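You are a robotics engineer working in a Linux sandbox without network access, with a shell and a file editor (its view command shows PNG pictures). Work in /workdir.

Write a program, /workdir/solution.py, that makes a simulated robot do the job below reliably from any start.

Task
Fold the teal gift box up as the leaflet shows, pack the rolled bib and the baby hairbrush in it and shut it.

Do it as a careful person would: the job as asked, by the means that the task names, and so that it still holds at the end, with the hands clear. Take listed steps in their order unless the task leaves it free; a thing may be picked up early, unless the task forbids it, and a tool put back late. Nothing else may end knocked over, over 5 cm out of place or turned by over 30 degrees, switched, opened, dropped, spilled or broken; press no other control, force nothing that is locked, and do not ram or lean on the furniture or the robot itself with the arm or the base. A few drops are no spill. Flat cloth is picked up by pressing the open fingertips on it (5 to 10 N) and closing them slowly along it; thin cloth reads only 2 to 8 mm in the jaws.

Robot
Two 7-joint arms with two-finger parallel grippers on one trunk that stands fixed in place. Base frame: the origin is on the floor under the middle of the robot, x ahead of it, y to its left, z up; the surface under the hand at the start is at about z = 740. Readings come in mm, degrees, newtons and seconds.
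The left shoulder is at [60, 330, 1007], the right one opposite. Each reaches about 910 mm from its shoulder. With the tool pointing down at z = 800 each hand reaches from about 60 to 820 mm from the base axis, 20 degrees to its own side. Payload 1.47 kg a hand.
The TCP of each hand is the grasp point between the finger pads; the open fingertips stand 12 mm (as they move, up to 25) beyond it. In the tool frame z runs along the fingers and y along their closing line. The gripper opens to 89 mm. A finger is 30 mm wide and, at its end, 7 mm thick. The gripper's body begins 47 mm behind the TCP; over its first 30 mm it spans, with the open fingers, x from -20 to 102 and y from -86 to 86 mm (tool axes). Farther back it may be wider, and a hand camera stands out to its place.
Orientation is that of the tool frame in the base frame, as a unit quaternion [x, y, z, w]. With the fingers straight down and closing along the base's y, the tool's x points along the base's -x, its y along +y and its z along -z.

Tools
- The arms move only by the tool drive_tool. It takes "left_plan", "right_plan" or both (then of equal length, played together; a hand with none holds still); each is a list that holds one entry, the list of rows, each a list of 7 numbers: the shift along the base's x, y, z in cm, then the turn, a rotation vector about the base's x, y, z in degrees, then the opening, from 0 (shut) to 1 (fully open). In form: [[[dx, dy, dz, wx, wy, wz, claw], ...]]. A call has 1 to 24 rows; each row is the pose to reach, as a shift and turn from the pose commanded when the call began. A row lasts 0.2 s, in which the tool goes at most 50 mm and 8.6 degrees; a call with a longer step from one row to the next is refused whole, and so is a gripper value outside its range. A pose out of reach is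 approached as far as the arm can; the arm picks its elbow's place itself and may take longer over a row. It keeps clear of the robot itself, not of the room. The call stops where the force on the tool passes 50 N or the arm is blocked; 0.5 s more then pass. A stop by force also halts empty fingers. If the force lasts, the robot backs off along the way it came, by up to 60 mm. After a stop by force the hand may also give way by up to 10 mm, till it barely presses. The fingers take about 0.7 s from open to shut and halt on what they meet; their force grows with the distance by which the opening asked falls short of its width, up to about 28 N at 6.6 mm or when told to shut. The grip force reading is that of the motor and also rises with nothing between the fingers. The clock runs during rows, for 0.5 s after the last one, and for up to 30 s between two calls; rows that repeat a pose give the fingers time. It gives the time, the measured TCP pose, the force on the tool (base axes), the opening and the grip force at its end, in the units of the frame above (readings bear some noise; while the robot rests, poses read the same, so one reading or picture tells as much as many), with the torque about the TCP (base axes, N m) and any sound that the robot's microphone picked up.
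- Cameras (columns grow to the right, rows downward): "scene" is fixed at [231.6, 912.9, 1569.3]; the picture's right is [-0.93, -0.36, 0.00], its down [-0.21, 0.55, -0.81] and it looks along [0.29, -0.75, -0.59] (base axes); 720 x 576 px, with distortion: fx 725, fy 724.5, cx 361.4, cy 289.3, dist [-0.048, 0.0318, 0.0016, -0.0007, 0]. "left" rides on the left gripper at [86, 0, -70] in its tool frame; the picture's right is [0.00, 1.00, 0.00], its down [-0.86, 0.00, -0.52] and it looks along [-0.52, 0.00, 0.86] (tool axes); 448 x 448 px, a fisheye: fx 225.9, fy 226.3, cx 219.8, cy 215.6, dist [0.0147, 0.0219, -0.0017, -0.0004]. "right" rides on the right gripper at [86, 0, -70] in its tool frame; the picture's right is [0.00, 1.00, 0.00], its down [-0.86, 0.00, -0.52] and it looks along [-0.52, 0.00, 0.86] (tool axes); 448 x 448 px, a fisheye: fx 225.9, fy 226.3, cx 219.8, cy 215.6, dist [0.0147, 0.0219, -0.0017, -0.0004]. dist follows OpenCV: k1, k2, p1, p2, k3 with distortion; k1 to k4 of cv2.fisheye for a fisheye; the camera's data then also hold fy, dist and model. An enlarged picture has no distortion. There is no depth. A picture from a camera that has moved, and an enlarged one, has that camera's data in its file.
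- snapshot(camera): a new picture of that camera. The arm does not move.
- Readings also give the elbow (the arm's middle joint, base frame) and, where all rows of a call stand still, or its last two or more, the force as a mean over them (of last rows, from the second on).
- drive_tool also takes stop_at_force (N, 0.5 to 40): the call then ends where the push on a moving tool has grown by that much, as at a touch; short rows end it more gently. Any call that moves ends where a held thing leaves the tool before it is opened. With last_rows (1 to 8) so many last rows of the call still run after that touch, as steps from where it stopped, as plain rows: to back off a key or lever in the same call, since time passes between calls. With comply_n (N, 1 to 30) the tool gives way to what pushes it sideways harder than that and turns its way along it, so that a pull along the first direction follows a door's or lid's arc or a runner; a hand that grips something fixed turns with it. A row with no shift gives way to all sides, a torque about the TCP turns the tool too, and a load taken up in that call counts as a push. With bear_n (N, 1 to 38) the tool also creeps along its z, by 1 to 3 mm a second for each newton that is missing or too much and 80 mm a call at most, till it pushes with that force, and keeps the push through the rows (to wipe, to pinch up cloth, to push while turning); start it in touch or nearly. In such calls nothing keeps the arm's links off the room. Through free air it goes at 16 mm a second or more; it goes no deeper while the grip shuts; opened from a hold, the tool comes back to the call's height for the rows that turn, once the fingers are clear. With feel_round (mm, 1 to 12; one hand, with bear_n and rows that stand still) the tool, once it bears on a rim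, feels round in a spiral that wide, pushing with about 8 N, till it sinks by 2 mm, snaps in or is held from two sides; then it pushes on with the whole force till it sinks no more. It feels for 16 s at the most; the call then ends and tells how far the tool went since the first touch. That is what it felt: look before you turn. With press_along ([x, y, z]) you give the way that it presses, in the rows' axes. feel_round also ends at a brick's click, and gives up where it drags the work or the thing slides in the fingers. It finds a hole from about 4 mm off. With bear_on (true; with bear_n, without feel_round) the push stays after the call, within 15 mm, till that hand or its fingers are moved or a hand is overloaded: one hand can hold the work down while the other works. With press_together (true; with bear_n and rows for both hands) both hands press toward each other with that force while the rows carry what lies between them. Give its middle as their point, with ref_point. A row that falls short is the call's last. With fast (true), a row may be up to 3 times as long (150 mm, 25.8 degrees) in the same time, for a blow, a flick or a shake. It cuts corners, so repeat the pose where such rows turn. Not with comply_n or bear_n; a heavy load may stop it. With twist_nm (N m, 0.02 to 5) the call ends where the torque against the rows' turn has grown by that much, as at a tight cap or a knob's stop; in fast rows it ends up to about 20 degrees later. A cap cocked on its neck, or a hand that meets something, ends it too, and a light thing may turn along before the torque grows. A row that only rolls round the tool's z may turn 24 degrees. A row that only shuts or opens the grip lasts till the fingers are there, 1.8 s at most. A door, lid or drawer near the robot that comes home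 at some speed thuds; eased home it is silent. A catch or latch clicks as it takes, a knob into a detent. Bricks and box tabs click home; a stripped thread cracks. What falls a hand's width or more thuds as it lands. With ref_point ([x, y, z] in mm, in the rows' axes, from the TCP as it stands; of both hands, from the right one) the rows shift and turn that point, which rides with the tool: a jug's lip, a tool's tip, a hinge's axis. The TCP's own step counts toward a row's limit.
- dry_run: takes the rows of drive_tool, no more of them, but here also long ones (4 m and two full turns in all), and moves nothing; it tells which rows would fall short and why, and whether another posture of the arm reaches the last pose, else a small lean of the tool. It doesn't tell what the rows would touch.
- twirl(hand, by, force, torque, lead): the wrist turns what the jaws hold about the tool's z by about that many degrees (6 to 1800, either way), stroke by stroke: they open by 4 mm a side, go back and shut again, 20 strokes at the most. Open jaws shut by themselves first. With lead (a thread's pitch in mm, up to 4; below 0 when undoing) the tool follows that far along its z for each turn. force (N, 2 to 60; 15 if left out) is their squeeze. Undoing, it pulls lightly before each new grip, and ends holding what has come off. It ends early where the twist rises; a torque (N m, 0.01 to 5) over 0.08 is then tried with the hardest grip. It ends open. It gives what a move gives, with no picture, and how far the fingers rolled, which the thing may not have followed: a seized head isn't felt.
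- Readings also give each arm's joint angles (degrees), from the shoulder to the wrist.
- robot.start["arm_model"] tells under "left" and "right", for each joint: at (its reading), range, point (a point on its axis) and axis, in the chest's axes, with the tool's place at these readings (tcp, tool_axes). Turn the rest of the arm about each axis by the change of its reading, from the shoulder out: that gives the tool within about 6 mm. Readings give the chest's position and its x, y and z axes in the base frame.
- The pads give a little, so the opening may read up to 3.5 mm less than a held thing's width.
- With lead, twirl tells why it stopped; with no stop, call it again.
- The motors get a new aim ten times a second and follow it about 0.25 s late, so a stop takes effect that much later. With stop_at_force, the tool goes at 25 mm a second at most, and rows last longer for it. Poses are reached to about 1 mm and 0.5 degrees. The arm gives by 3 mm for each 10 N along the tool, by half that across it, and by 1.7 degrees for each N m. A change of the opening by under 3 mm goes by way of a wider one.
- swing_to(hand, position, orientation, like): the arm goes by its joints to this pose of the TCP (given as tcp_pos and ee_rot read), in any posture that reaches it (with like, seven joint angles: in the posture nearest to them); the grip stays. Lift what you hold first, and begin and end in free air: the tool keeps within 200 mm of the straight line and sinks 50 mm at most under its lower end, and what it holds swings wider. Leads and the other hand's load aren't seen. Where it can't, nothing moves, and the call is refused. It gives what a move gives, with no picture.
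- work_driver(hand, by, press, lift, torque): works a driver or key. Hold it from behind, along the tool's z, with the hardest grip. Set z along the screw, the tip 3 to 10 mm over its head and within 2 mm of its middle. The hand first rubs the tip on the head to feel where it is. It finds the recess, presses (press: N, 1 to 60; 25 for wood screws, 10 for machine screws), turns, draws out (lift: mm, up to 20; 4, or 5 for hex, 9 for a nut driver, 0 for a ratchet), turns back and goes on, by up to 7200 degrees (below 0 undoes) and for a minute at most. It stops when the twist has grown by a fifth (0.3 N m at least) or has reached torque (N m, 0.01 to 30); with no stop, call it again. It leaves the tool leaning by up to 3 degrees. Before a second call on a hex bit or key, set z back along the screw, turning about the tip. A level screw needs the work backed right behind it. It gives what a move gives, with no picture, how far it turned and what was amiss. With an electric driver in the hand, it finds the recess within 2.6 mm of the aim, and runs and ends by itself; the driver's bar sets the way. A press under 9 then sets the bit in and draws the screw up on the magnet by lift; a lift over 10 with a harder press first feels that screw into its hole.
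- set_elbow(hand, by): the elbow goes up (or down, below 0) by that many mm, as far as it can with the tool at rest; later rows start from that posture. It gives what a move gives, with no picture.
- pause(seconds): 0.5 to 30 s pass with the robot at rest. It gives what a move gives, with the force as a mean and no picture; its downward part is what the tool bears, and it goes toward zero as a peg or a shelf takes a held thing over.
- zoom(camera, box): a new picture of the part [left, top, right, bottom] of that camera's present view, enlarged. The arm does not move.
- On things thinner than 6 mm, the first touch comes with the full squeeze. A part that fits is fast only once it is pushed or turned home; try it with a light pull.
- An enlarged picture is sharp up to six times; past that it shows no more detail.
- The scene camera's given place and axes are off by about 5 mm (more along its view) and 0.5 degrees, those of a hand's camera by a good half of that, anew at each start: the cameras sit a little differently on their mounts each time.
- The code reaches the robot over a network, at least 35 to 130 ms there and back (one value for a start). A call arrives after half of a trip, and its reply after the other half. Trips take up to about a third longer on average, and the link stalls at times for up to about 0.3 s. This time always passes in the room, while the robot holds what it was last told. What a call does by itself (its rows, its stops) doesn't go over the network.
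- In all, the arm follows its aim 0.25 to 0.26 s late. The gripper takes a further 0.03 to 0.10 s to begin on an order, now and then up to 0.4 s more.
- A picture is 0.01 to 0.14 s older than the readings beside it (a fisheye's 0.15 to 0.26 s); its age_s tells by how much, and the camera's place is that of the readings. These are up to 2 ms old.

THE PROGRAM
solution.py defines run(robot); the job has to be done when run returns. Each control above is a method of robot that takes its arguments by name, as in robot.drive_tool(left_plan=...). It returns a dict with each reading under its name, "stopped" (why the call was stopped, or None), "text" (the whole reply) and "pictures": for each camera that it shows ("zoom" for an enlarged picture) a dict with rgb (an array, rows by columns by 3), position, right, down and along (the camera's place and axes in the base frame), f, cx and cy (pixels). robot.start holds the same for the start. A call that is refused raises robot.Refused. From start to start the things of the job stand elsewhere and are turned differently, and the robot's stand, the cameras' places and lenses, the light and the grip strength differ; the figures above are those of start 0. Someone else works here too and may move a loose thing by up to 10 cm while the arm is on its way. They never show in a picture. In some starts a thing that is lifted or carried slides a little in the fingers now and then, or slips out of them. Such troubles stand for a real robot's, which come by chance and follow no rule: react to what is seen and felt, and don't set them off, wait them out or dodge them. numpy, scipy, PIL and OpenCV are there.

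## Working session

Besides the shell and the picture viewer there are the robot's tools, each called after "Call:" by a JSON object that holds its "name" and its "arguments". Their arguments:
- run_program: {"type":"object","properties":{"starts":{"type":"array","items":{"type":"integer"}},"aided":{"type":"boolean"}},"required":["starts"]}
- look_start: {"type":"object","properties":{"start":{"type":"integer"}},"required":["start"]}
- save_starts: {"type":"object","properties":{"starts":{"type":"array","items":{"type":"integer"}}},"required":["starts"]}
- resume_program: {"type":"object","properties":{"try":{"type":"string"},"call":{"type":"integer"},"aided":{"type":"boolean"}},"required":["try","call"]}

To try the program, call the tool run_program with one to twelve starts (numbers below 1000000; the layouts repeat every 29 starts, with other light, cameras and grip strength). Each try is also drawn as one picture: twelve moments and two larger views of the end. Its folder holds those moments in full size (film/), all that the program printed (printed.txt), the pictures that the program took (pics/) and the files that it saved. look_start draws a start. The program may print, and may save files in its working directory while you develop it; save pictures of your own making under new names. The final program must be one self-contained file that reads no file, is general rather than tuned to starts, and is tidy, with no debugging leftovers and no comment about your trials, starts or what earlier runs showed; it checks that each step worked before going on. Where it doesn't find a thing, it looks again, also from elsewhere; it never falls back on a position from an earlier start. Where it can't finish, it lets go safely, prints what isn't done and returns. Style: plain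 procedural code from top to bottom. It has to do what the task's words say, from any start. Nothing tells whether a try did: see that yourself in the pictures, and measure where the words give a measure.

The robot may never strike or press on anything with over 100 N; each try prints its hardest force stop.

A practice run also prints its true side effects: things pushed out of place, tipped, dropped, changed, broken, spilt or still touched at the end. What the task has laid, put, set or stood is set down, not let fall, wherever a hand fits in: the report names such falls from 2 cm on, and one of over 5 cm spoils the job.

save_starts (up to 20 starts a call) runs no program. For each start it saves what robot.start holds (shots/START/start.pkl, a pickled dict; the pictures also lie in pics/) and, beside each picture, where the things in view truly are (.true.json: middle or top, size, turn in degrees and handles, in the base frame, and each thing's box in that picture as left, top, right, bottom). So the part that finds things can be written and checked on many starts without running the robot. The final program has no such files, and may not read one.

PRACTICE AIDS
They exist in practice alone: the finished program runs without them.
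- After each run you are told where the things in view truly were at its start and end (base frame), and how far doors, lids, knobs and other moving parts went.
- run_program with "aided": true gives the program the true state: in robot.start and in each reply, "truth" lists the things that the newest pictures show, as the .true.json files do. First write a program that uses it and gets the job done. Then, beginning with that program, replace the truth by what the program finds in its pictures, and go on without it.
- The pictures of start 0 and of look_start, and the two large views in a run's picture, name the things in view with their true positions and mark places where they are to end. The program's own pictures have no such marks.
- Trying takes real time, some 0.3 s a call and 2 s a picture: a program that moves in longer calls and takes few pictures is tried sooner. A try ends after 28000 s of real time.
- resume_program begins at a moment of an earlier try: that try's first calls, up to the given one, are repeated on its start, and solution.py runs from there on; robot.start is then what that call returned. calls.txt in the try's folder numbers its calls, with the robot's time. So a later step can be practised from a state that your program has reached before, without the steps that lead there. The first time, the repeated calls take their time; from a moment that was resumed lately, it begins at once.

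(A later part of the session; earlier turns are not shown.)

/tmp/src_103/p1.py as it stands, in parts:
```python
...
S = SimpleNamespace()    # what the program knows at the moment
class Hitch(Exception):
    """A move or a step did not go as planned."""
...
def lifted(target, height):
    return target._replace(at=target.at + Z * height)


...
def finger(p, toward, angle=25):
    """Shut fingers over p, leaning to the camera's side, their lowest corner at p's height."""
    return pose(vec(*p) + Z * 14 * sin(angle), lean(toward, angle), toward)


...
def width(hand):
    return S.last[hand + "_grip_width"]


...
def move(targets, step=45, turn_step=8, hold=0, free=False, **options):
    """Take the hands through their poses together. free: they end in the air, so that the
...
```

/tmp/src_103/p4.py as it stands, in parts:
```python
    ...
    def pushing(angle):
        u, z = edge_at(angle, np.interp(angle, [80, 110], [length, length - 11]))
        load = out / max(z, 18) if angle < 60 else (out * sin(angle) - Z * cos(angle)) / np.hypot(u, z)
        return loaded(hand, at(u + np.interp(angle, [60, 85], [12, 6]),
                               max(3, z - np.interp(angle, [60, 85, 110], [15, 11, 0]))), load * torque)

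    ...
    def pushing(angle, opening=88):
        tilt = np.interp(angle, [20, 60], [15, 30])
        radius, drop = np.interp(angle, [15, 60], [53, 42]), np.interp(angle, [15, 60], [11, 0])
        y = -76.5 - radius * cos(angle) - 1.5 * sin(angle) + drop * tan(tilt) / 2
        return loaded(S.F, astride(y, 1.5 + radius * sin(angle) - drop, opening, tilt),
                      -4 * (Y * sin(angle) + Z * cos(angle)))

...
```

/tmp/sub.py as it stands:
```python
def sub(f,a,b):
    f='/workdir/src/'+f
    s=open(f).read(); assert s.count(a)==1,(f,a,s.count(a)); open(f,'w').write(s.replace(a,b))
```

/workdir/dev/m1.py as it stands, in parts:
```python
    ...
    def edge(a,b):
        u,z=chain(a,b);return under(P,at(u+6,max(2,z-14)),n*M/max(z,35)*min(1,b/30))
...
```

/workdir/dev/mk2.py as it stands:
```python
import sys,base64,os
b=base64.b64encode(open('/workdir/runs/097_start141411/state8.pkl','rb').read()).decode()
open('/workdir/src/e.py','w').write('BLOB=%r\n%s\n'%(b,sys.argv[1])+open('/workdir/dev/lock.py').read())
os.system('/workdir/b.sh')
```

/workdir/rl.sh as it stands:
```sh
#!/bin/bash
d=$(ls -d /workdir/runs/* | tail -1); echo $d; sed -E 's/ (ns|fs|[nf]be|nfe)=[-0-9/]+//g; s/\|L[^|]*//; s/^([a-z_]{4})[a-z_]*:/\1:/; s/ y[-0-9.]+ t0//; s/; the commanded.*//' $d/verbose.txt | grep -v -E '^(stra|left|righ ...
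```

```bash
cd /workdir; cat src/p4.py
```

```text
# ---------------------------------------------------------------- folding

def edge_at(angle, length):
    """Where a panel's lower outer corner is, out from its hinge and above the table."""
    return vec(length * cos(angle) + 1.5 * sin(angle), 1.5 + length * sin(angle) - 1.5 * cos(angle))


def lift_edge(hand, at, out, length, torque, end, springy=16, push=16, rise=0):
    """Start a flat panel's fold: a finger pushes on its cut edge toward the hinge and climbs,
    so that friction takes the edge along. at(out, up) gives the finger's pose. The wall on
    which the panel hangs may rise with it by an angle, for which the push is kept light."""
    holder, touch, trim = S.pin.hand, length + 6, 0

    def leaning(n):
        return {hand: loaded(hand, at(touch - trim, 0), Z * 2 + out * n), holder: pinning(-out * n * .7)}

    move({hand: [at(touch + 9, 90), at(touch + 9, 6)]}, free=True)
    for _ in range(3):
        move({hand: [at(touch + 9, 3), at(touch + 7, 1), at(touch + 6, 0), loaded(hand, at(touch + 5, 0), Z * 2),
                     loaded(hand, at(touch + 2, 0), Z * 2 + out), leaning(2)[hand]], holder: pinning()})
        move(leaning(push * .6), step=2, hold=2)
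        trim += np.clip((push * .6 - force(hand) @ out) / 1.4, -4, 4)
        move(leaning(push), step=2, hold=2)
        reached = 0
        for angles in ([0, 1, 2, 4, 6, 9, 12, 16, 20, 25, 30], np.linspace(30, end, 7)[1:]):
            paths = {hand: [], holder: []}
            for angle in angles:
                wall = np.interp(angle, [10, 48], [0, rise])
                effort = push * (1 - wall / 31)
                slant = angle - np.degrees(np.arcsin(torque * min(1, angle / springy) / effort / length))
                load = effort * (out * cos(slant) + Z * sin(slant))
                u, z = edge_at(angle, length) + 53 * vec(cos(wall) - 1, sin(wall)) - (0, .15 * wall)
                paths[hand].append(loaded(hand, at(u + 6 - trim - sin(angle), z), load))
                paths[holder].append(pinning(-out * (load @ out) * .7))
            move(paths, hold=4 if rise else 2)
            felt = force(hand) @ unit(load)
            if felt < 4:
                break
            reached = angles[-1]
            if rise:
                trim += np.clip((effort - felt) / 1.4, -3, 1)
        move({hand: [at(touch - trim + 8, z - 5), at(touch - trim + 16, 4)], holder: pinning()},
             step=15, free=True)
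        if reached:
            return


def fold_panel(name, y, length, torque, end, dwell, enough):
    """Crease a panel that lies flat by bending it to end, so that it springs back to enough."""
    hand, out = other(S.pin.hand), PANELS[name].outward
    hinge = vec(PANELS[name].hinge[0], y, 0)

    def at(u, z):
        if name == "flap":
            return pose(hinge + out * (u + 9) + Z * z, -Z, out)
        return finger(hinge + out * u + Z * z, outward(hand), 20)

    def pushing(angle):
        u, z = edge_at(angle, np.interp(angle, [80, 110], [length, length - 11]))
        load = out / max(z, 18) if angle < 60 else (out * sin(angle) - Z * cos(angle)) / np.hypot(u, z)
        return loaded(hand, at(u + np.interp(angle, [60, 85], [12, 6]),
                               max(3, z - np.interp(angle, [60, 85, 110], [15, 11, 0]))), load * torque)

    S.moved = [name]
    if S.folds.get(name, 0) < 14:
        lift_edge(hand, at, out, length, torque, 48)
    else:
        move({hand: [at(length + 22, 90), at(length + 22, 4)]}, free=True)
    move({hand: [pushing(15)] * 3 + [pushing(angle) for angle in (22, 30, 37, 44, 52, 60)]}, hold=2)
    move({hand: [pushing(angle) for angle in (*range(70, end - 5, 10), end - 4, end)]}, hold=2)
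    wait(dwell)
    clear = max(24, edge_at(end * .45, length)[0] + 14)
    move({hand: [pushing(angle) for angle in range(end - 20, min(90, end - 45), -15)]
          + [at(clear, 47), at(clear, 100)]}, free=True)
    S.folds[name] = end * CREASE_KEEPS
    inspect()
    if S.folds[name] < enough:
        raise Hitch(f"the {name} stays at only {S.folds[name]:.0f} degrees")


def fold_side(sx):
    pin(S.L, (0, 6, 3))
    fold_panel(END[sx] + " side", -6, 53, 170, 148, 7, 70)


def fold_wing(sx):
    pin(S.F, (0, 200, 3), 22)
    fold_panel(END[sx] + " wing", 215, 45, 150, 162, 3, 80)


def fold_flap():
    """The flap is creased only lightly: its spring against the front wall keeps the lid shut."""
    pin(S.F, (0, 200, 3), 22)
    fold_panel("flap", 272.5, 45, 200, 102, 3, 42)


def sweep_ear(hand, sx, start, end, dwell):
    """Turn an ear of a standing side inward with a finger, from the angle start to end."""
    out = outward(hand)

    def at(angle, clearance=0, up=0):
        along, behind = out * cos(angle) - X * sx * sin(angle), out * sin(angle) + X * sx * cos(angle)
        radius = np.interp(angle, [20, 45, 90, 145], [49, 44, 41, 36])
        half_finger = max(15 * abs(behind[1]) + 6 * abs(behind[0]), 7 * abs(behind[1]) + 13 * abs(behind[0]))
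        return finger(X * sx * 98 + out * 73.4 + along * radius + behind * (1.5 + half_finger + clearance)
                      + Z * (up + np.interp(angle, [-20, 45, 90], [4, 10, 12])), out, 20)

    move({hand: [at(start, 14, 70), at(start, 14, 2)]}, free=True)
    angles = (-20, -10, 0, 10, 20, 30, 45, 60, 75, 90, 105, 120, 135, 148, (148 + end) / 2, end)
    move({hand: [at(angle) for angle in angles if angle >= start]}, hold=1)
    wait(dwell)
    move({hand: [at(angle) for angle in (150, 130, 110, 90, 70)] + [at(65, up=70)]}, free=True)


def fold_ear(sx, wall):
    hand = S.F if wall == "front" else S.L
    name = f"{END[sx]} {wall} ear"
    pin(other(hand), (0, 6 if wall == "front" else -6, 3))
    S.moved = [name]
    sweep_ear(hand, sx, -20, 148, 2)
    S.folds[name] = 80
    inspect()
    if S.folds[name] < 45 or S.folds[END[sx] + " side"] < 68:
        raise Hitch(f"the {name} still stands out")
    S.folds[name] = 80


def curl_inner_wall():
    """Crease the top of the front wall while that still lies flat; standing, it has no room for it.
    Of its two hinges, the one on the front wall takes the crease only if that wall rises a little too."""
    pin(S.L, (0, 35, 3))
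    hand, torque = S.F, 225

    def at(u, z):
        return pose((0, -85.5 - u, z), -Z, -Y)

    def chain(wall, top, length=50):
        bend = wall + top - min(top / 2, 20)
        return (53 * vec(cos(wall), sin(wall)) + 7 * vec(cos(bend), sin(bend)) + edge_at(wall + top, length))

    def on_edge(wall, top):
        u, z = chain(wall, top)
        return loaded(hand, at(u + 6, max(2, z - 14)), -Y * torque / max(z, 35) * min(1, top / 30))

    def on_face(wall, top):
        u, z = chain(wall, top, 36)
        return loaded(hand, at(u + 6, z), -(Y * sin(wall + top) + Z * cos(wall + top)) * torque / 43)

    S.moved = ["wall top"]
    if S.folds.get("wall top", 0) < 12:
        lift_edge(hand, lambda u, z: at(u + 56.5, z), -Y, 53.5, torque, 66, 40, 14, 13)
    else:
        move({hand: [at(132, 90), at(132, 4)]}, free=True)
    move({hand: [on_edge(0, 12), on_edge(2, 22), on_edge(6, 32), on_edge(10, 42)], S.L: pinning(Y * 3)},
         step=6, hold=1)
    move({hand: [on_edge(10, 55), on_edge(10, 68), on_face(10, 80)]}, step=6, hold=1)
    move({hand: [on_face(8, 95), on_face(5, 110), on_face(0, 125)], S.L: pinning()}, step=6, hold=1)
    move({hand: [on_face(0, top) for top in (140, 155, 165)]}, step=6, hold=1)
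    wait(6)
    move({hand: [on_face(0, top) for top in (145, 125, 105, 85)] + [at(85, 50), at(85, 95)]}, free=True)
    S.folds.update({"wall top": 160 * CREASE_KEEPS, "inner wall": 6})
    inspect()
    if S.folds["wall top"] < 66:
        raise Hitch("the inner wall does not stand up")


def straighten_side(sx):
    def at(x, z):
        return pose((sx * (x + 15), -50, z), -Z, X)

    move({S.F: [pose((0, -120, 100), -Z, X), at(118, 90), at(118, 38), at(104, 38)]}, free=True)
    move({S.F: at(96.5, 38)}, step=3, hold=2)
    move({S.F: [at(118, 38), at(118, 90)]}, free=True)


def astride(y, z, opening, tilt):
    """The open front hand with its outer fingertip at y, z."""
    return pose(vec(0, y, z) + opening / 2 * vec(0, cos(tilt), sin(tilt)), lean(-Y, tilt), X, opening)


def stand_front_up():
    """Lift the front wall by the inner wall, then push it upright with the outer finger."""
    def holding(angle, opening, up=0):
        along = lean(Y, angle / 2)
        return pose(vec(0, -76.5 - 53 * cos(angle), 1.5 + 53 * sin(angle)) - along * (32 + up), along, X, opening)

    def pushing(angle, opening=88):
        tilt = np.interp(angle, [20, 60], [15, 30])
        radius, drop = np.interp(angle, [15, 60], [53, 42]), np.interp(angle, [15, 60], [11, 0])
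        y = -76.5 - radius * cos(angle) - 1.5 * sin(angle) + drop * tan(tilt) / 2
        return loaded(S.F, astride(y, 1.5 + radius * sin(angle) - drop, opening, tilt),
                      -4 * (Y * sin(angle) + Z * cos(angle)))

    travel({S.F: pose((0, -130, 170), -Z, X)})
    start = min(55, S.folds.get("front wall", 0) - 15)
    if start < 10:
        for sx in END:
            straighten_side(sx)
        move({S.F: [holding(0, 50, 50), holding(0, 50)]})
        move({S.F: holding(0, 0)}, hold=4)
        move({S.F: [holding(angle, 0) for angle in (4, 10, 18, 26, 34, 40)]}, hold=3)
        move({S.F: [holding(30, 0), holding(20, 0)]})
        move({S.F: astride(-155, 40, 88, 5)}, step=8)
        move({S.F: astride(-138, 4, 88, 15)}, step=10)
    else:
        move({S.F: [lifted(pushing(start), 70), pushing(start)]}, step=20)
    move({S.F: [pushing(angle) for angle in (15, 22, 30, 38, 46, 54, 62, 68, 74) if angle > start]},
         step=8, hold=1)
    move({S.F: [pushing(78, opening) for opening in (75, 60, 48)]}, step=8, hold=2)


def roll_inner_wall():
    """Turn the inner wall down with the inner finger and pinch it flat; True if that worked.
    Its tabs scrape over the floor, so the hand pulls as well, and rocks to ease the friction."""
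    for stage in ((-85, 36, 46, 25), (-84, 32, 44, 21), (-83, 27, 42, 16), (-81, 21, 37, 9), (-80, 14, 31, 0)):
        move({S.F: loaded(S.F, astride(*stage), Z * 4)}, step=4, turn_step=3, hold=1)
        if np.linalg.norm(force(S.F)) > 30:
            return False
    move({S.F: astride(-82, 6, 30, -2)}, step=4, hold=1)
    move({S.F: S.aim[S.F]._replace(opening=0)}, hold=3)
    for tilt in (-2, 7) * 5:
        pinch = astride(-78, 6, max(9, width(S.F) - 4), tilt)._replace(opening=0)
        move({S.F: loaded(S.F, pinch, Y * 18 - Z * 3), S.L: pinning(Z * 6 - Y * 12)},
             step=5, turn_step=3, hold=2)
        if width(S.F) < 12:
            break
    move({S.F: astride(-78, 6, width(S.F), 0)._replace(opening=0), S.L: pinning()}, step=5, hold=2)
    return width(S.F) < 12


def lock_front():
    """Stand the front wall up and roll the inner wall over the ears till its tabs click into the slots."""
    pin(S.L, (0, 35, 3))
    move({S.L: pinning()}, hold=1, bear_n=S.pin.push - 2, bear_on=True, press_along=[0, 0, -1])
    S.moved = ["front wall"]
    stand_front_up()
    flat = roll_inner_wall()
    move({S.F: lifted(S.aim[S.F], 2)._replace(opening=45)}, hold=2)
    move({S.F: lifted(S.aim[S.F], 75)}, free=True)
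    if flat and S.clicks < 2:
        seat = finger((0, -75, 56), -Y, 0)
        travel({S.F: lifted(seat, 25)})
        move({S.F: [seat, loaded(S.F, seat, Z * 15)]}, step=5, hold=3)
        move({S.F: [seat, lifted(seat, 25)]}, step=15, free=True)
    S.folds.update({"front wall": 90, "wall top": 85, "inner wall": 95 if flat else 40})
    inspect()
    if not (flat and S.clicks and S.folds["front wall"] > 62):
        raise Hitch("the tabs did not click into their slots")
    S.folds.update({name: 89.5 for name in S.folds if "side" in name or "front" in name})
    S.locked = True


def brace_front():
    """Lay the finger's slanting end on the front wall's outer edge: it holds the box down and back."""
    pin(S.F, (0, -78, 50), 18)


def raise_back():
    """Turn the back ears well in and fold the back wall against them. The wall is pinned and the
    tray tipped up onto it, so that the lid still lies on the table for its wings and flap."""
    def pushing(angle, push=0, clearance=0):
        normal, up = Z * sin(angle) - Y * cos(angle), Y * sin(angle) + Z * cos(angle)
        _, y, z = vec(0, 76.5, 1.5) + normal * (154.5 + clearance) + up * 36
        return loaded(S.F, reachable(S.F, cornering(y, z, 25 - angle / 4)), normal * push)

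    def tip_tray(angles, push):
        move({S.F: [pushing(angle, push) for angle in angles],
              S.L: [pinning(Y * cos(angle) * push / 2) for angle in angles]}, hold=2)

    if S.failures:
        S.moved = ["base", "back wall"]
        see_box(overview())
    if back_crease() < 9:
        brace_front()
        for sx in END:
            sweep_ear(S.L, sx, 60, 164, 3)
            S.folds[END[sx] + " back ear"] = 95
    pin(S.L, (0, 102, 3), tilt=35)
    start = S.folds.get("base", 0)
    travel({S.F: pushing(start, clearance=20)})
    move({S.F: [pushing(start, clearance=3), pushing(start, 8)]}, step=4, hold=1)
    tip_tray(np.linspace(start, 86, 22), 8)
    wait(4)
    tip_tray(np.linspace(86, 50, 10), 4)
    move({S.F: [pushing(44), pushing(40, clearance=10), pushing(40, clearance=50)]}, step=12, free=True)
    S.folds["base"], S.moved = 38, ["base"]
    inspect()
    if back_crease() < 28:
        raise Hitch("the back wall has not taken its crease")


def level_box():
    """Rock the box back onto its base by a wing. Its back wall then leans back with the lid."""
    def holding(angle, opening, up=0):
        along = lean(Y, 22 - angle)
        lid, inward = Y * cos(angle) + Z * sin(angle), Z * cos(angle) - Y * sin(angle)
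        return pose(vec(-91, 76.5, 1.5) + lid * 140 + inward * 20 - along * up, along, Y, opening)

    unpin()
    see_box(overview())
    end = S.folds["base"]
    if not end:
        return
    travel({S.L: holding(0, 45, 80)})
    move({S.L: holding(0, 45)})
    move({S.L: holding(0, 0)}, hold=4)
    if width(S.L) < 1.5:
        raise Hitch("the wing is not between the fingers")
    move({S.L: [holding(angle, 0) for angle in np.linspace(0, end, 12)[1:]]}, hold=2)
    move({S.L: holding(end, 45)}, hold=2)
    move({S.L: [holding(end, 45, 50), finger((0, 250, 230), Y)]}, free=True)
    S.folds.update({"base": 0, "back wall": end})
    see_box(overview())
    if S.folds["base"]:
        raise Hitch("the box still rests on its lid")


# ---------------------------------------------------------------- packing and shutting

def packed(name):
    """Whether a thing lies flat in the box, clear of where the wings and the flap come down."""
    half_length, half_width = {"bib": (65, 23), "brush": (67, 18)}[name]
    outline = to_box(placed(rim(half_length, half_width, 0, squareness=.5), S.things[name][None], 1)[0])
    return underside(S.fallen.get(name, FLAT), 0)[2] < 20 and np.all(abs(outline[:, :2] - (0, 2)) < (85, 56))


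def turn_box(angle, shift=(0, 0)):
    """Take the box by its front wall and turn it on the table. With the leaning lid toward
    the robot, the things go in low over the sides instead of high over the lid."""
    def gripping(opening, up=0):
        return pose((0, -73, 34 + up), -Z, X, opening)

    goal = S.bench + (*shift, angle * S.side)
    unpin()
    see_box(overview())
    travel({S.L: base_pose(vec(500, goal[1] + 280 * S.side, S.table + 240), -Z, Y * S.side),
            S.F: gripping(32, 45)})
    if move({S.F: gripping(32)}, step=15, stop_at_force=6):
        raise Hitch("a finger came down on the box")
    move({S.F: gripping(0)}, hold=3)
    if not 5 < width(S.F) < 16:
        raise Hitch("the front wall is not between the fingers")
    way = []
    for place in np.linspace(S.place, goal, 20)[1:]:
        S.place = place
        way.append(gripping(0))
    move({S.F: way}, hold=1)
    move({S.F: gripping(32)}, hold=2)
    move({S.F: gripping(32, 45)}, free=True)
    see_box(overview())
    if np.linalg.norm(S.place - goal) > 15:
        raise Hitch("the box did not follow the hand")


def pack(name, y):
    def look_round():
        views = overview()
        see_box(views)
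        if name in S.fallen:
            see_fallen(name, views)

    look_round()
    hover_over(name)
    if S.failures > 1 and packed(name):
        return
    if S.fallen.get(name) == FLAT and 0 < outside(name, BOX_AREA) < 60:
        away = (S.place - S.bench)[:2] + 70 * unit((S.place - S.things[name])[:2])
        turn_box(90, np.clip(away, (-40, -75), (25, 75)))   # makes room for the fingers
    bring_near(name)
    carry(name, vec(*to_base((0, y, 0))[:2], S.place[2]), 3)
    look_round()
    if not packed(name):
        raise Hitch(f"the {name} does not lie well in the box")


def pushing_lid(angle, deeper=0):
    """A finger on the lid's outside, with the lid at this angle from upright."""
    tilt, radius = np.interp(angle, [30, 66], [25, 0]), np.interp(angle, [0, 40], [95, 52])
    normal, lid = Y * cos(angle) + Z * sin(angle), Z * cos(angle) - Y * sin(angle)
    if angle >= 0:
        spot = vec(0, 76.5, 54.5) + lid * radius
    elif angle >= -25:
        spot = vec(0, 76.5, 1.5) + lid * np.interp(angle, [-25, 0], [174, 53 + radius])
    else:
        spot = vec(0, 76.5, 1.5) + lid * 196 + lean(Y, tilt) * 22
    tip = spot + normal * (1.5 - deeper) + (Y * cos(tilt) - Z * sin(tilt)) * 15
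    return loaded(S.L, pose(tip, lean(Y, tilt), Y), normal * 200 / radius * (angle > 0))


def push_lid(*angles, step):
    move({S.L: [pushing_lid(angle) for angle in angles]}, step=step, hold=1)
    if np.linalg.norm(force(S.L)) > 20:
        raise Hitch("the lid is jammed")


def stand_lid_up():
    """Get behind the leaning lid and push it upright, and the back wall with it."""
    angles = [angle for angle in range(-80, 1, 10) if angle > S.folds["back wall"] - 112]
    behind = pushing_lid(angles[0])
    travel({S.L: behind._replace(at=behind.at + box_axes(S.place) @ Y * 35)})
    push_lid(*angles, step=20)


def lid_gap():
    """Look by how many degrees the lid falls short of being shut."""
    def cost(state):
        return misfit(views, state) - (state["back wall"] + state["lid"]) / 4

    unpin()
    views = overview()
    states = [{"back wall": wall, "lid": lid, "flap": np.interp(wall + lid, [145, 155, 180], [60, 112, 88])}
              for wall in (*range(30, 81, 10), 89) for lid in (*range(0, 81, 10), 85, 91)]
    S.folds.update(min(states, key=cost))
    fit_box(views, ["back wall", "lid", "flap"])
    S.folds.update(min(states, key=cost))
    return 180 - S.folds["back wall"] - S.folds["lid"]


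def tuck_lid():
    """One hand pushes the lid over while the other backs the box and tucks the flap in."""
    brace_front()
    stand_lid_up()
    push_lid(10, 20, 30, 40, 48, step=20)
    brace, S.pin = S.pin.pose, None
    move({S.F: [brace, lifted(brace, 3), cornering(-96, 52, 25)]}, step=8, hold=1)
    move({S.F: [cornering(-94, 42, 25), cornering(-79, 35, 25)]}, step=5)
    push_lid(53, 58, 62, 66, step=8)
    move({S.F: [cornering(-105, 60, 20), cornering(-102, 76)]}, step=20)
    for y, z in ((-90, 73), (-82, 70), (-74, 68), (-64, 67)):
        move({S.F: loaded(S.F, cornering(y, z), -Y * 3)}, step=4, hold=1)
    for angle, y in ((70, -64), (74, -64), (78, -64), (81, -66), (84, -69)):
        move({S.F: loaded(S.F, cornering(y, 67), -Y * 3)})
        push_lid(angle, step=2)
    move({S.F: [cornering(-110, 75), cornering(-105, 40, 25), cornering(-79, 35, 25)]}, step=12)


def shut_lid():
    if lid_gap() > 25:
        tuck_lid()
    else:
        see_box([look(hand) for hand in HANDS])
        travel({S.L: lifted(pushing_lid(66), 25)})
    push_lid(84, 87, 90, step=2)
    move({S.L: lifted(S.aim[S.L], -np.clip(1.5 * (fingertip(S.L)[2] - 55.5), 0, 6))}, step=2)
    wait(5)
    move({S.L: [pushing_lid(90, -6), pushing_lid(90, -60)]}, step=8, free=True)
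    wait(3)
    if lid_gap() > 7:
        raise Hitch("the lid stands open")


# ---------------------------------------------------------------- the job

def back_off():
    """Put down what is held, let go of the card and lift both hands clear."""
    if S.pin and pins(S.pin.hand) and force(S.pin.hand)[2] > 8:
        move({S.pin.hand: S.pin.pose}, step=8)
    S.pin = None
    slipped = S.held and width(S.held.hand) < .5 * GRIPS[S.held.name][1] and S.held.hand
    if slipped:
        S.things[S.held.name][:2], S.fallen[S.held.name] = measured(slipped).at[:2], FLAT
        S.held = None
    if S.held:
        hand, origin = S.held.hand, S.held.origin
        move({hand: lifted(S.aim[hand], origin.at[2] + CARRY - S.aim[hand].at[2])})
        set_down(origin)
    for hand in HANDS:
        if S.aim[hand].opening < width(hand) - 1.5:
            move({hand: measured(hand)._replace(opening=width(hand) + 16)}, hold=3)
    for hand in sorted(HANDS, key=lambda hand: -measured(hand).at[2]):
        up = lifted(measured(hand), max(0, S.table + 250 - measured(hand).at[2]))
        aside = np.clip(200 - up.at[1] * SIDEWAYS[hand], 0, 90) * SIDEWAYS[hand]
        move({hand: [reachable(hand, p) for p in (up, up._replace(at=up.at + Y * aside))]}, step=25, free=True)
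    if slipped:
        note_things([look(slipped)])


def attempt(what, step, arguments):
    for S.failures in range(6):
        try:
            step(*arguments)
            return True
        except (Hitch, S.robot.Refused) as hitch:
            print(f"Could not {what}: {hitch}")
        for _ in range(3):
            try:
                back_off()
                break
            except (Hitch, S.robot.Refused) as hitch:
                print(f"While backing off: {hitch}")
    return False


STEPS = [
    ("find the blank, the bib and the hairbrush", survey),
    ("bring the blank and the things within reach", arrange),
    ("fold the far side up", fold_side, 1),
    ("fold the near side up", fold_side, -1),
    ("turn the far front ear in", fold_ear, 1, "front"),
    ("turn the near front ear in", fold_ear, -1, "front"),
    ("turn the far back ear in", fold_ear, 1, "back"),
    ("turn the near back ear in", fold_ear, -1, "back"),
    ("crease the top of the front wall", curl_inner_wall),
    ("fold the front wall up and lock it", lock_front),
    ("fold the back wall up", raise_back),
    ("fold the lid's flap", fold_flap),
    ("fold the lid's far wing", fold_wing, 1),
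    ("fold the lid's near wing", fold_wing, -1),
    ("set the box level", level_box),
    ("turn the lid out of the way", turn_box, 90),
    ("pack the bib", pack, "bib", 28),
    ("pack the hairbrush", pack, "brush", -26),
    ("turn the box back", turn_box, 0),
    ("shut the lid", shut_lid)]


def run(robot):
    begin(robot)
    for number, (what, step, *arguments) in enumerate(STEPS):
        if not attempt(what, step, arguments):
            print("Not done: " + "; ".join(entry[0] for entry in STEPS[number:]))
            return
    print("The box is folded, packed and shut.")
```

```bash
cd /workdir; cat src/hook.py | head -90; cat /tmp/sub.py; cat /tmp/mont.py
```

```text
import builtins, pickle, sys, traceback, base64
np.set_printoptions(precision=1, suppress=True, linewidth=200)
def vlog(*a):
    with open('verbose.txt','a') as f: builtins.print(*a,file=f)
def log(*a):
    vlog(*a)
    with open('log.txt','a') as f: builtins.print(*a,file=f)
def print(*a): log('#',*a)
TR={}
def truth():
    for t in S.last.get('truth',[]) or []: TR[t['name'].replace('teal gift box ','')]=t
    return TR
def short(k): return k if k=='lid' else ''.join(w[0] for w in k.split())
def tname(k):
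    n,f=('left','right') if S.side>0 else ('right','left')
    return k.replace('near',n).replace('far',f).replace('wing','lid wing').replace('flap','lid flap')
def tstate():
    T=truth();b=T.get('teal gift box')
    if not b: return ''
    return '|box %.0f %.0f %.0f y%.1f t%.0f '%(*to_box(b['centre']),(b['yaw']-S.place[2]+90)%180-90,b['tilt'])+' '.join('%s=%.0f'%(short(k),T[tname(k)]['now']) for k in PANELS if tname(k) in T and abs(T[tname(k)].get('now',0))>1.5)
_drive=drive
def drive(rows,options):
    try: return _drive(rows,options)
    finally:
        for l in S.last['text'].split('\n'):
            if 'reach' in l: log('   !',l[:5],l[-110:])
            elif 'hear' in l: log('   !',l[:130])
            elif ('stopped' in l and 'as was asked' not in l): (vlog if 'left the tool' in l else log)('   !',l[:130])
        if 'blocked' in S.last['text']: vlog(S.last['text'])
        f=sys._getframe(2)
        if f.f_code.co_name in('travel','push_lid','tip_tray'): f=f.f_back
        s='%s:%d t%.0f'%(f.f_code.co_name,f.f_lineno,S.last['time_s'])
        for h in (S.F,S.L):
            s+='|%s %.1f %.1f %.1f F %.0f %.0f %.0f'%('F' if h==S.F else 'L',*fingertip(h),*force(h))+(' w%.1f'%width(h) if width(h)>1 else '')
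        if S.held:
            t=truth().get({'bib':'rolled bib','brush':'baby hairbrush'}[S.held.name])
            if t: s+='|held %.0f %.0f %.0f t%.0f g%.0f'%(*to_box(t['centre']),t['tilt'],S.last[S.held.hand+'_grip_force'])
        vlog(s,tstate())
        with open('joints.txt','a') as jf: builtins.print(s.split('|')[0],'n',max(map(len,rows.values())),*['%s %s el %s aim-meas %s'%(h[0],np.round(S.last[h+'_joint angles']).astype(int),np.round(S.last[h+'_elbow']).astype(int),S.aim[h].at-measured(h).at) for h in rows],file=jf)
def look(hand):
    r=S.robot.snapshot(camera=hand);S.last['truth']=r.get('truth',[]);truth()
    S.npic=getattr(S,'npic',0)+1
    return make_view(hand,r['pictures'][hand],S.last)
_fit=fit_box
def fit_box(views,loose=(),calibrate=False):
    n=_fit(views,loose,calibrate);T=truth();b=T.get('teal gift box')
    f=sys._getframe(1)
    while f.f_code.co_name in('see_box','inspect','overview'): f=f.f_back
    s='  see(%s) t%.0f %s n%d mis %s'%(f.f_code.co_name,S.last['time_s'],S.place,n,' '.join('%.0f/%.0f'%tuple(mismatch(v,S.folds)[::2]) for v in views))
    if b: s+=' err %.1f %.1f y%.1f'%(*-to_box(b['centre'])[:2],-((b['yaw']-S.place[2]+90)%180-90))
    log(s,' '.join('%s=%.0f'%(short(k),S.folds[k])+('/%.0f'%T[tname(k)]['now'] if tname(k) in T else '/%.0f'%b['tilt'] if b and k=='base' else '') for k in loose))
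    return n
_ft=find_thing;SC=[]
def find_thing(name,views,near,rest):
    r=_ft(name,views,near,rest);SC.append('%.2f'%r[1]);return r
_ss=see_fallen
def see_fallen(name,views):
    SC.clear();_ss(name,views);log('  slope',name,S.fallen[name],S.things[name],*SC)
_st=see_thing
def see_thing(name,views,near=None):
    SC.clear();ok=_st(name,views,near);t=truth().get({'bib':'rolled bib','brush':'baby hairbrush'}[name]);p=S.things.get(name)
    log('  find',name,ok,p,S.fallen.get(name,''),*SC[:7],*([] if t is None or p is None else ['err',p[:2]-t['centre'][:2],'%.0f'%((p[2]-t['yaw']+90)%180-90),'tilt %.0f'%t['tilt']]))
    return ok
_lg=lid_gap
def lid_gap():
    g=_lg();log('  lid gap',g,S.folds['back wall'],S.folds['lid'],tstate());return g
_cp=choose_place
def choose_place():
    r=_cp();log('  choose',*r,'edge',S.edge[0],S.edge[1].round(3),len(S.clutter));return r
_att=attempt
def attempt(what,step,arguments):
    n=[e[0] for e in STEPS].index(what)
    st={k:v for k,v in vars(S).items() if k not in('robot','last')};st['start']={k:S.robot.start[k] for k in('arm_model','chest axes','chest position')}
    st['aim']={h:tuple(p) for h,p in S.aim.items()}
    if S.pin: st['pin']=SimpleNamespace(**{**vars(S.pin),'pose':tuple(S.pin.pose)})
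    pickle.dump((S.last['time_s'],st,TR),open('state%d.pkl'%n,'wb'))
    log('==',n,what,'t%.1f'%S.last['time_s'],tstate())
    try: return _att(what,step,arguments)
    except Exception: log(traceback.format_exc());return False
def resume(robot,blob,first,last=99):
    t,st,tr=pickle.loads(base64.b64decode(blob));TR.update(tr)
    S.locked=False;S.robot,S.last=robot,robot.start;robot.start.update(st.pop('start'));vars(S).update(st)
    S.aim={h:Pose(*p) for h,p in S.aim.items()}
    if not hasattr(S,'fallen'): S.fallen={}
    S.moved=[]
    if not hasattr(S,'bench'): S.bench=S.place.copy()
    if S.pin: S.pin.pose=Pose(*S.pin.pose)
    for what,step,*a in STEPS[first:last]:
        if not attempt(what,step,a): break
def sub(f,a,b):
    f='/workdir/src/'+f
    s=open(f).read(); assert s.count(a)==1,(f,a,s.count(a)); open(f,'w').write(s.replace(a,b))
import sys,glob
from PIL import Image,ImageDraw
runs=sorted(glob.glob('/workdir/runs/%s_*'%sys.argv[1]),key=lambda d:int(d.split('start')[1]))
idx=[int(a) for a in sys.argv[2].split(',')]
n=len(runs);cols=5 if n>6 else n
rows=(n+cols-1)//cols
W=Image.new('RGB',(cols*300,rows*240*len(idx)))
for i,d in enumerate(runs):
    fs=sorted(glob.glob(d+'/pics/*.png'))
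    for j,k in enumerate(idx):
        m=Image.open(fs[k]).convert('RGB').crop((74,40,374,280))
        ImageDraw.Draw(m).text((4,4),d.split('_')[1]+' '+fs[k].split('/')[-1],fill=(255,0,0))
        W.paste(m,(300*(i%cols),240*((i//cols)*len(idx)+j)))
W.save('/workdir/tmp/a.png')
```

```bash
cd /workdir; ./rl.sh | head -60; ls runs | tail -16
```

```text
/workdir/runs/105_start872389
F [ -3.5 -40.7 227.1] L [ 0.3 34.8  9. ] |box 0 0 1 wt=93 ffe=80
lock:1335 t336|F -3.6 -40.9 226.8 F -0 -1 -0|box 0 0 1 wt=93 ffe=80
stan:1295 t339|F 2.2 -128.3 164.9 F 0 -0 -0|box 0 0 1 wt=93 ffe=80
stan:1300 t353|F -0.9 -132.5 32.3 F 1 -0 -0 w50.4|box 0 0 1 wt=93 ffe=80
stan:1301 t354|F -0.4 -130.1 31.7 F -1 3 0 w3.3|box 0 0 1 wt=87 iw=2 ffe=80
stan:1302 t357|F 0.1 -111.4 61.5 F -3 -0 -4 w3.3|box 0 0 4 y0.0 t2 fw=30 wt=80 bw=2 ffe=80
stan:1303 t358|F 0.3 -121.6 49.3 F -1 2 -3 w3.3|box 0 0 1 fw=20 wt=79 ffe=80
stan:1304 t359|F 1.1 -112.2 43.4 F 0 -0 0 w87.9|box 0 0 1 fw=11 wt=82 ffe=80
stan:1305 t361|F -1.4 -96.6 14.9 F -0 -0 -1 w87.9|box 0 0 1 fw=9 wt=85 ffe=80
stan:1308 t365|F 0.3 -52.3 64.7 F 2 -4 -0 w88.8|box 0 0 1 fw=72 wt=84 ffe=90
stan:1310 t367|F -0.5 -68.2 56.6 F -0 -4 -1 w60.1|box 0 0 1 fw=68 wt=87 iw=2 ffe=87
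roll:1317 t368|F -0.4 -69.9 50.3 F -5 -6 9 w58.9|box 0 0 1 fw=64 wt=97 iw=4 ffe=88
roll:1317 t369|F -0.3 -68.1 46.4 F -3 -4 12 w57.8|box 0 0 1 fw=65 wt=99 iw=8 ffe=91
roll:1317 t370|F 0.4 -67.6 42.9 F -6 -4 17 w58.3|box 0 0 1 fw=65 wt=97 iw=11 ffe=92
roll:1317 t372|F 1.5 -68.1 37.0 F -5 -6 18 w58.6|box 0 0 1 fw=66 wt=97 iw=11 ffe=93
roll:1317 t373|F 3.2 -70.2 28.2 F -3 -5 18 w57.9|box 0 0 1 fw=66 wt=98 iw=9 ffe=92
roll:1320 t374|F 3.6 -71.8 14.7 F 1 -6 9 w54.6|box 0 0 1 fw=69 wt=96 ffe=90
roll:1321 t376|F 3.1 -71.9 14.2 F 2 -4 6 w55.9|box 0 0 1 fw=70 wt=96 iw=2 ffe=91
roll:1324 t377|F 3.2 -69.4 12.4 F -1 -4 9 w57.9|box 0 0 1 fw=72 wt=96 iw=2 ffe=94
roll:1324 t379|F 3.3 -70.3 13.1 F 1 -5 3 w57.9|box 0 1 1 fw=64 wt=97 iw=2 ffe=86
roll:1324 t381|F 3.5 -68.1 11.3 F -2 -3 9 w57.9|box 0 1 1 fw=73 wt=96 iw=3 ffe=98
roll:1324 t382|F 3.4 -69.0 12.1 F 1 -3 3 w57.2|box 0 2 1 fw=64 wt=97 iw=2 ffe=86
roll:1324 t384|F 3.1 -67.7 10.7 F -3 -4 7 w57.2|box 0 2 1 fw=72 wt=97 iw=3 ffe=98
roll:1324 t385|F 3.4 -68.5 11.9 F 2 -2 2 w57.2|box 0 2 1 fw=64 wt=97 iw=2 ffe=86
roll:1324 t387|F 3.4 -68.4 9.9 F -2 -4 6 w57.7|box 0 2 1 fw=72 wt=98 iw=3 ffe=96
roll:1324 t388|F 3.4 -68.3 10.9 F 3 -4 2 w57.3|box 0 3 1 fw=64 wt=98 iw=2 ffe=87
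roll:1324 t390|F 3.1 -67.0 9.8 F 1 -4 7 w57.3|box 0 3 1 fw=72 wt=98 iw=3 ffe=98
roll:1324 t392|F 3.2 -68.3 10.7 F 2 -2 1 w57.3|box 0 3 1 fw=64 wt=98 iw=2 ffe=87
roll:1328 t393|F 3.3 -57.7 10.1 F 2 -9 10 w56.0|box 0 3 1 fw=81 wt=90 ffe=101
lock:1339 t395|F 2.8 -56.7 11.1 F 2 -8 8 w55.7|box 0 3 1 fw=82 wt=88 ffe=100
lock:1340 t396|F -1.3 -50.1 75.0 F 6 0 -11 w54.3|box -2 5 33 y-2.0 t24 fw=56 wt=89 bw=24 ffe=83
   ! stopped in row 5 (left hand): the force on the tool passed its limit at 50 N (the readings are from after the stop)
insp:1062 t397|F 0.2 -49.3 108.5 F -1 -0 0|box -4 -2 1 fw=43 wt=68 bw=5 ffe=80
HITCH a hand was stopped in row 5 (left hand): the force on the tool passed its limit at 50 N (the readings are from after the sto
099_start141411
100_start141411
101_start141411
102_start141411
103_start144743
103_start403912
103_start484595
103_start5293
103_start561202
103_start59121
103_start682454
103_start798436
103_start872389
103_start890484
104_start872389
105_start872389
```

```bash
cd /workdir; python3 - <<'E'
exec(open('/tmp/sub.py').read())
sub('p4.py','''    """Lift the front wall by the inner wall, then push it upright with the outer finger."""''',
'''    """Lift the front wall by the inner wall, then push it upright with the outer finger.
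    The hand leans so far that the inner finger closes in over the inner wall's edge."""''')
sub('p4.py','''        tilt = np.interp(angle, [20, 60], [15, 30])
        radius, drop''','''        tilt = np.interp(angle, [20, 60, 80], [15, 30, 38])
        radius, drop''')
sub('p4.py','''(15, 22, 30, 38, 46, 54, 62, 68, 74) if angle > start]},
         step=8, hold=1)
    move({S.F: [pushing(78, opening) for opening in (75, 60, 48)]}, step=8, hold=2)
''','''(15, 22, 30, 38, 46, 54, 62, 68, 74, 80) if angle > start]},
         step=8, hold=1)
    move({S.F: [pushing(80, opening) for opening in (75, 60, 48)]}, step=8, hold=2)
    if width(S.F) > 53:
        raise Hitch("the inner finger met the inner wall's edge")
''')
sub('p4.py','''lifted(S.aim[S.F], 2)._replace(opening=45)}, hold=2)''','''lifted(S.aim[S.F], 2)._replace(opening=max(45, width(S.F) + 16))}, hold=2)''')
E
python3 dev/mk2.py "OFF=vec(0,0,0)"
```

```text
12:43:12
```

Call:
{"name": "resume_program", "arguments": {"try": "103_start872389", "call": 178, "aided": true}}

```text
start 872389: the program ran to its end; ended at 378 s after 25 calls; force stops 0; side effects: gift box is still touched; picture: runs/106_start872389/film.png
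truly, at the start (base frame, mm): teal gift box middle [617.0, -91.0, 741.0], turned 18.0 degrees; rolled bib middle [868.0, 241.0, 753.0], turned -46.0 degrees; teal gift box inside top [616.0, -89.0, 743.0], turned 18.0 degrees; baby hairbrush middle [692.0, -412.0, 752.0], turned -55.0 degrees; thumb nut middle [575.0, -622.0, 748.0], turned 90.0 degrees; thumb nut middle [575.0, -684.0, 748.0], turned 90.0 degrees; thumb nut middle [575.0, -560.0, 748.0], turned 90.0 degrees; thumb nut middle [575.0, -746.0, 748.0], turned 90.0 degrees
truly, at the end (base frame, mm): teal gift box middle [587.0, -106.0, 741.0], turned 2.0 degrees; rolled bib middle [722.0, 275.0, 753.0], turned -1.0 degrees; teal gift box inside top [587.0, -105.0, 743.0], turned 2.0 degrees; baby hairbrush middle [692.0, -412.0, 752.0], turned -55.0 degrees; teal gift box back wall middle [583.0, -3.0, 742.0], turned to 0.2 degrees (shut 90.0, open 0.0); teal gift box left back ear middle [514.0, -32.0, 770.0], turned to 81.8 degrees (shut 90.0, open 0.0); teal gift box right back ear middle [655.0, -26.0, 771.0], turned to 80.9 degrees (shut 90.0, open 0.0); teal gift box right side middle [687.0, -103.0, 768.0], turned to 83.3 degrees (shut 90.0, open 0.0); teal gift box left side middle [488.0, -110.0, 768.0], turned to 85.0 degrees (shut 90.0, open 0.0); teal gift box inner wall middle [590.0, -195.0, 797.0], turned to 28.8 degrees (shut 90.0, open 0.0); teal gift box front wall middle [591.0, -202.0, 760.0], turned to 44.2 degrees (shut 90.0, open 0.0); teal gift box left front ear middle [520.0, -186.0, 770.0], turned to 81.6 degrees (shut 90.0, open 0.0); teal gift box right front ear middle [661.0, -182.0, 771.0], turned to 80.2 degrees (shut 90.0, open 0.0); teal gift box wall top middle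 [591.0, -219.0, 782.0], turned to 76.9 degrees (shut 90.0, open 0.0); teal gift box lid middle [579.0, 95.0, 742.0], turned to -0.2 degrees (shut 90.0, open 0.0); teal gift box right lid wing middle [691.0, 102.0, 742.0], turned to 0.0 degrees (shut 90.0, open 0.0)
truly, parts that move: teal gift box back wall turns from 90 (shut) to 0 (open) degrees: 0.1 at the start, 0.1 to 2.2 on the way, 0.2 at the end; teal gift box left back ear turns from 90 (shut) to 0 (open) degrees: 81.9 at the start, 81.8 to 81.9 on the way, 81.8 at the end; teal gift box right back ear turns from 90 (shut) to 0 (open) degrees: 81 at the start, 80.9 to 81 on the way, 80.9 at the end; teal gift box left side turns from 90 (shut) to 0 (open) degrees: 81.1 at the start, 81.1 to 91.6 on the way, 85 at the end; teal gift box right side turns from 90 (shut) to 0 (open) degrees: 78.6 at the start, 78.6 to 92 on the way, 83.3 at the end; teal gift box left front ear turns from 90 (shut) to 0 (open) degrees: 79.6 at the start, 79.5 to 97.1 on the way, 81.6 at the end; teal gift box right front ear turns from 90 (shut) to 0 (open) degrees: 80.1 at the start, 80.1 to 99.4 on the way, 80.2 at the end; teal gift box front wall turns from 90 (shut) to 0 (open) degrees: -0 at the start, -0 to 81.4 on the way, 44.2 at the end
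```

```bash
cd /workdir; ./rl.sh | tail -n +9
```

```text
stan:1305 t358|F 1.0 -112.4 43.6 F -0 0 -0 w88.1|box 0 0 1 fw=11 wt=81 ffe=80
stan:1306 t360|F 1.1 -97.3 16.3 F 0 0 -1 w88.1|box 0 0 1 fw=10 wt=82 ffe=80
stan:1309 t364|F 1.8 -51.8 72.1 F -0 -4 1 w88.8|box 0 1 1 fw=77 wt=81 ffe=95
stan:1311 t365|F 0.7 -67.1 59.3 F -0 -3 -1 w48.8|box 0 1 1 fw=77 wt=79 ffe=92
   ! stopped in row 6 (right hand): the held thing left the tool
roll:1320 t367|F 1.1 -67.7 46.9 F 0 -2 1 w46.1|box 0 1 1 fw=72 wt=99 iw=4 ffe=93
roll:1320 t368|F 1.2 -67.2 46.9 F 3 -6 4 w47.1|box 0 1 1 fw=73 wt=99 iw=4 ffe=94
roll:1320 t369|F 1.2 -66.1 45.9 F 0 -6 11 w46.7|box 0 1 1 fw=74 wt=93 iw=14 ffe=95
roll:1320 t371|F 1.2 -64.0 43.5 F -7 -6 20 w45.0|box 0 1 1 fw=78 wt=82 iw=29 ffe=98
roll:1320 t372|F 1.6 -62.6 40.3 F -13 -5 30 w41.5|box 0 1 1 fw=81 wt=59 iw=62 ffe=99
lock:1342 t374|F 2.1 -57.5 34.6 F 0 4 9 w61.5|box 0 1 1 fw=81 wt=64 iw=55 ffe=99
lock:1343 t375|F 2.1 -60.8 98.7 F -1 1 -0 w57.8|box 0 1 1 fw=44 wt=77 iw=29 ffe=80
insp:1062 t378|F -2.7 -41.5 222.9 F -0 0 0|box 0 1 1 fw=44 wt=77 iw=29 ffe=80
  see(lock_front) t378 [ 590.9 -109.4    2.5] n174 mis 6/2488 err 3.8 -3.5 y0.5 fw=48/44 nt=80 nw=78
HITCH the tabs did not click into their slots
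```

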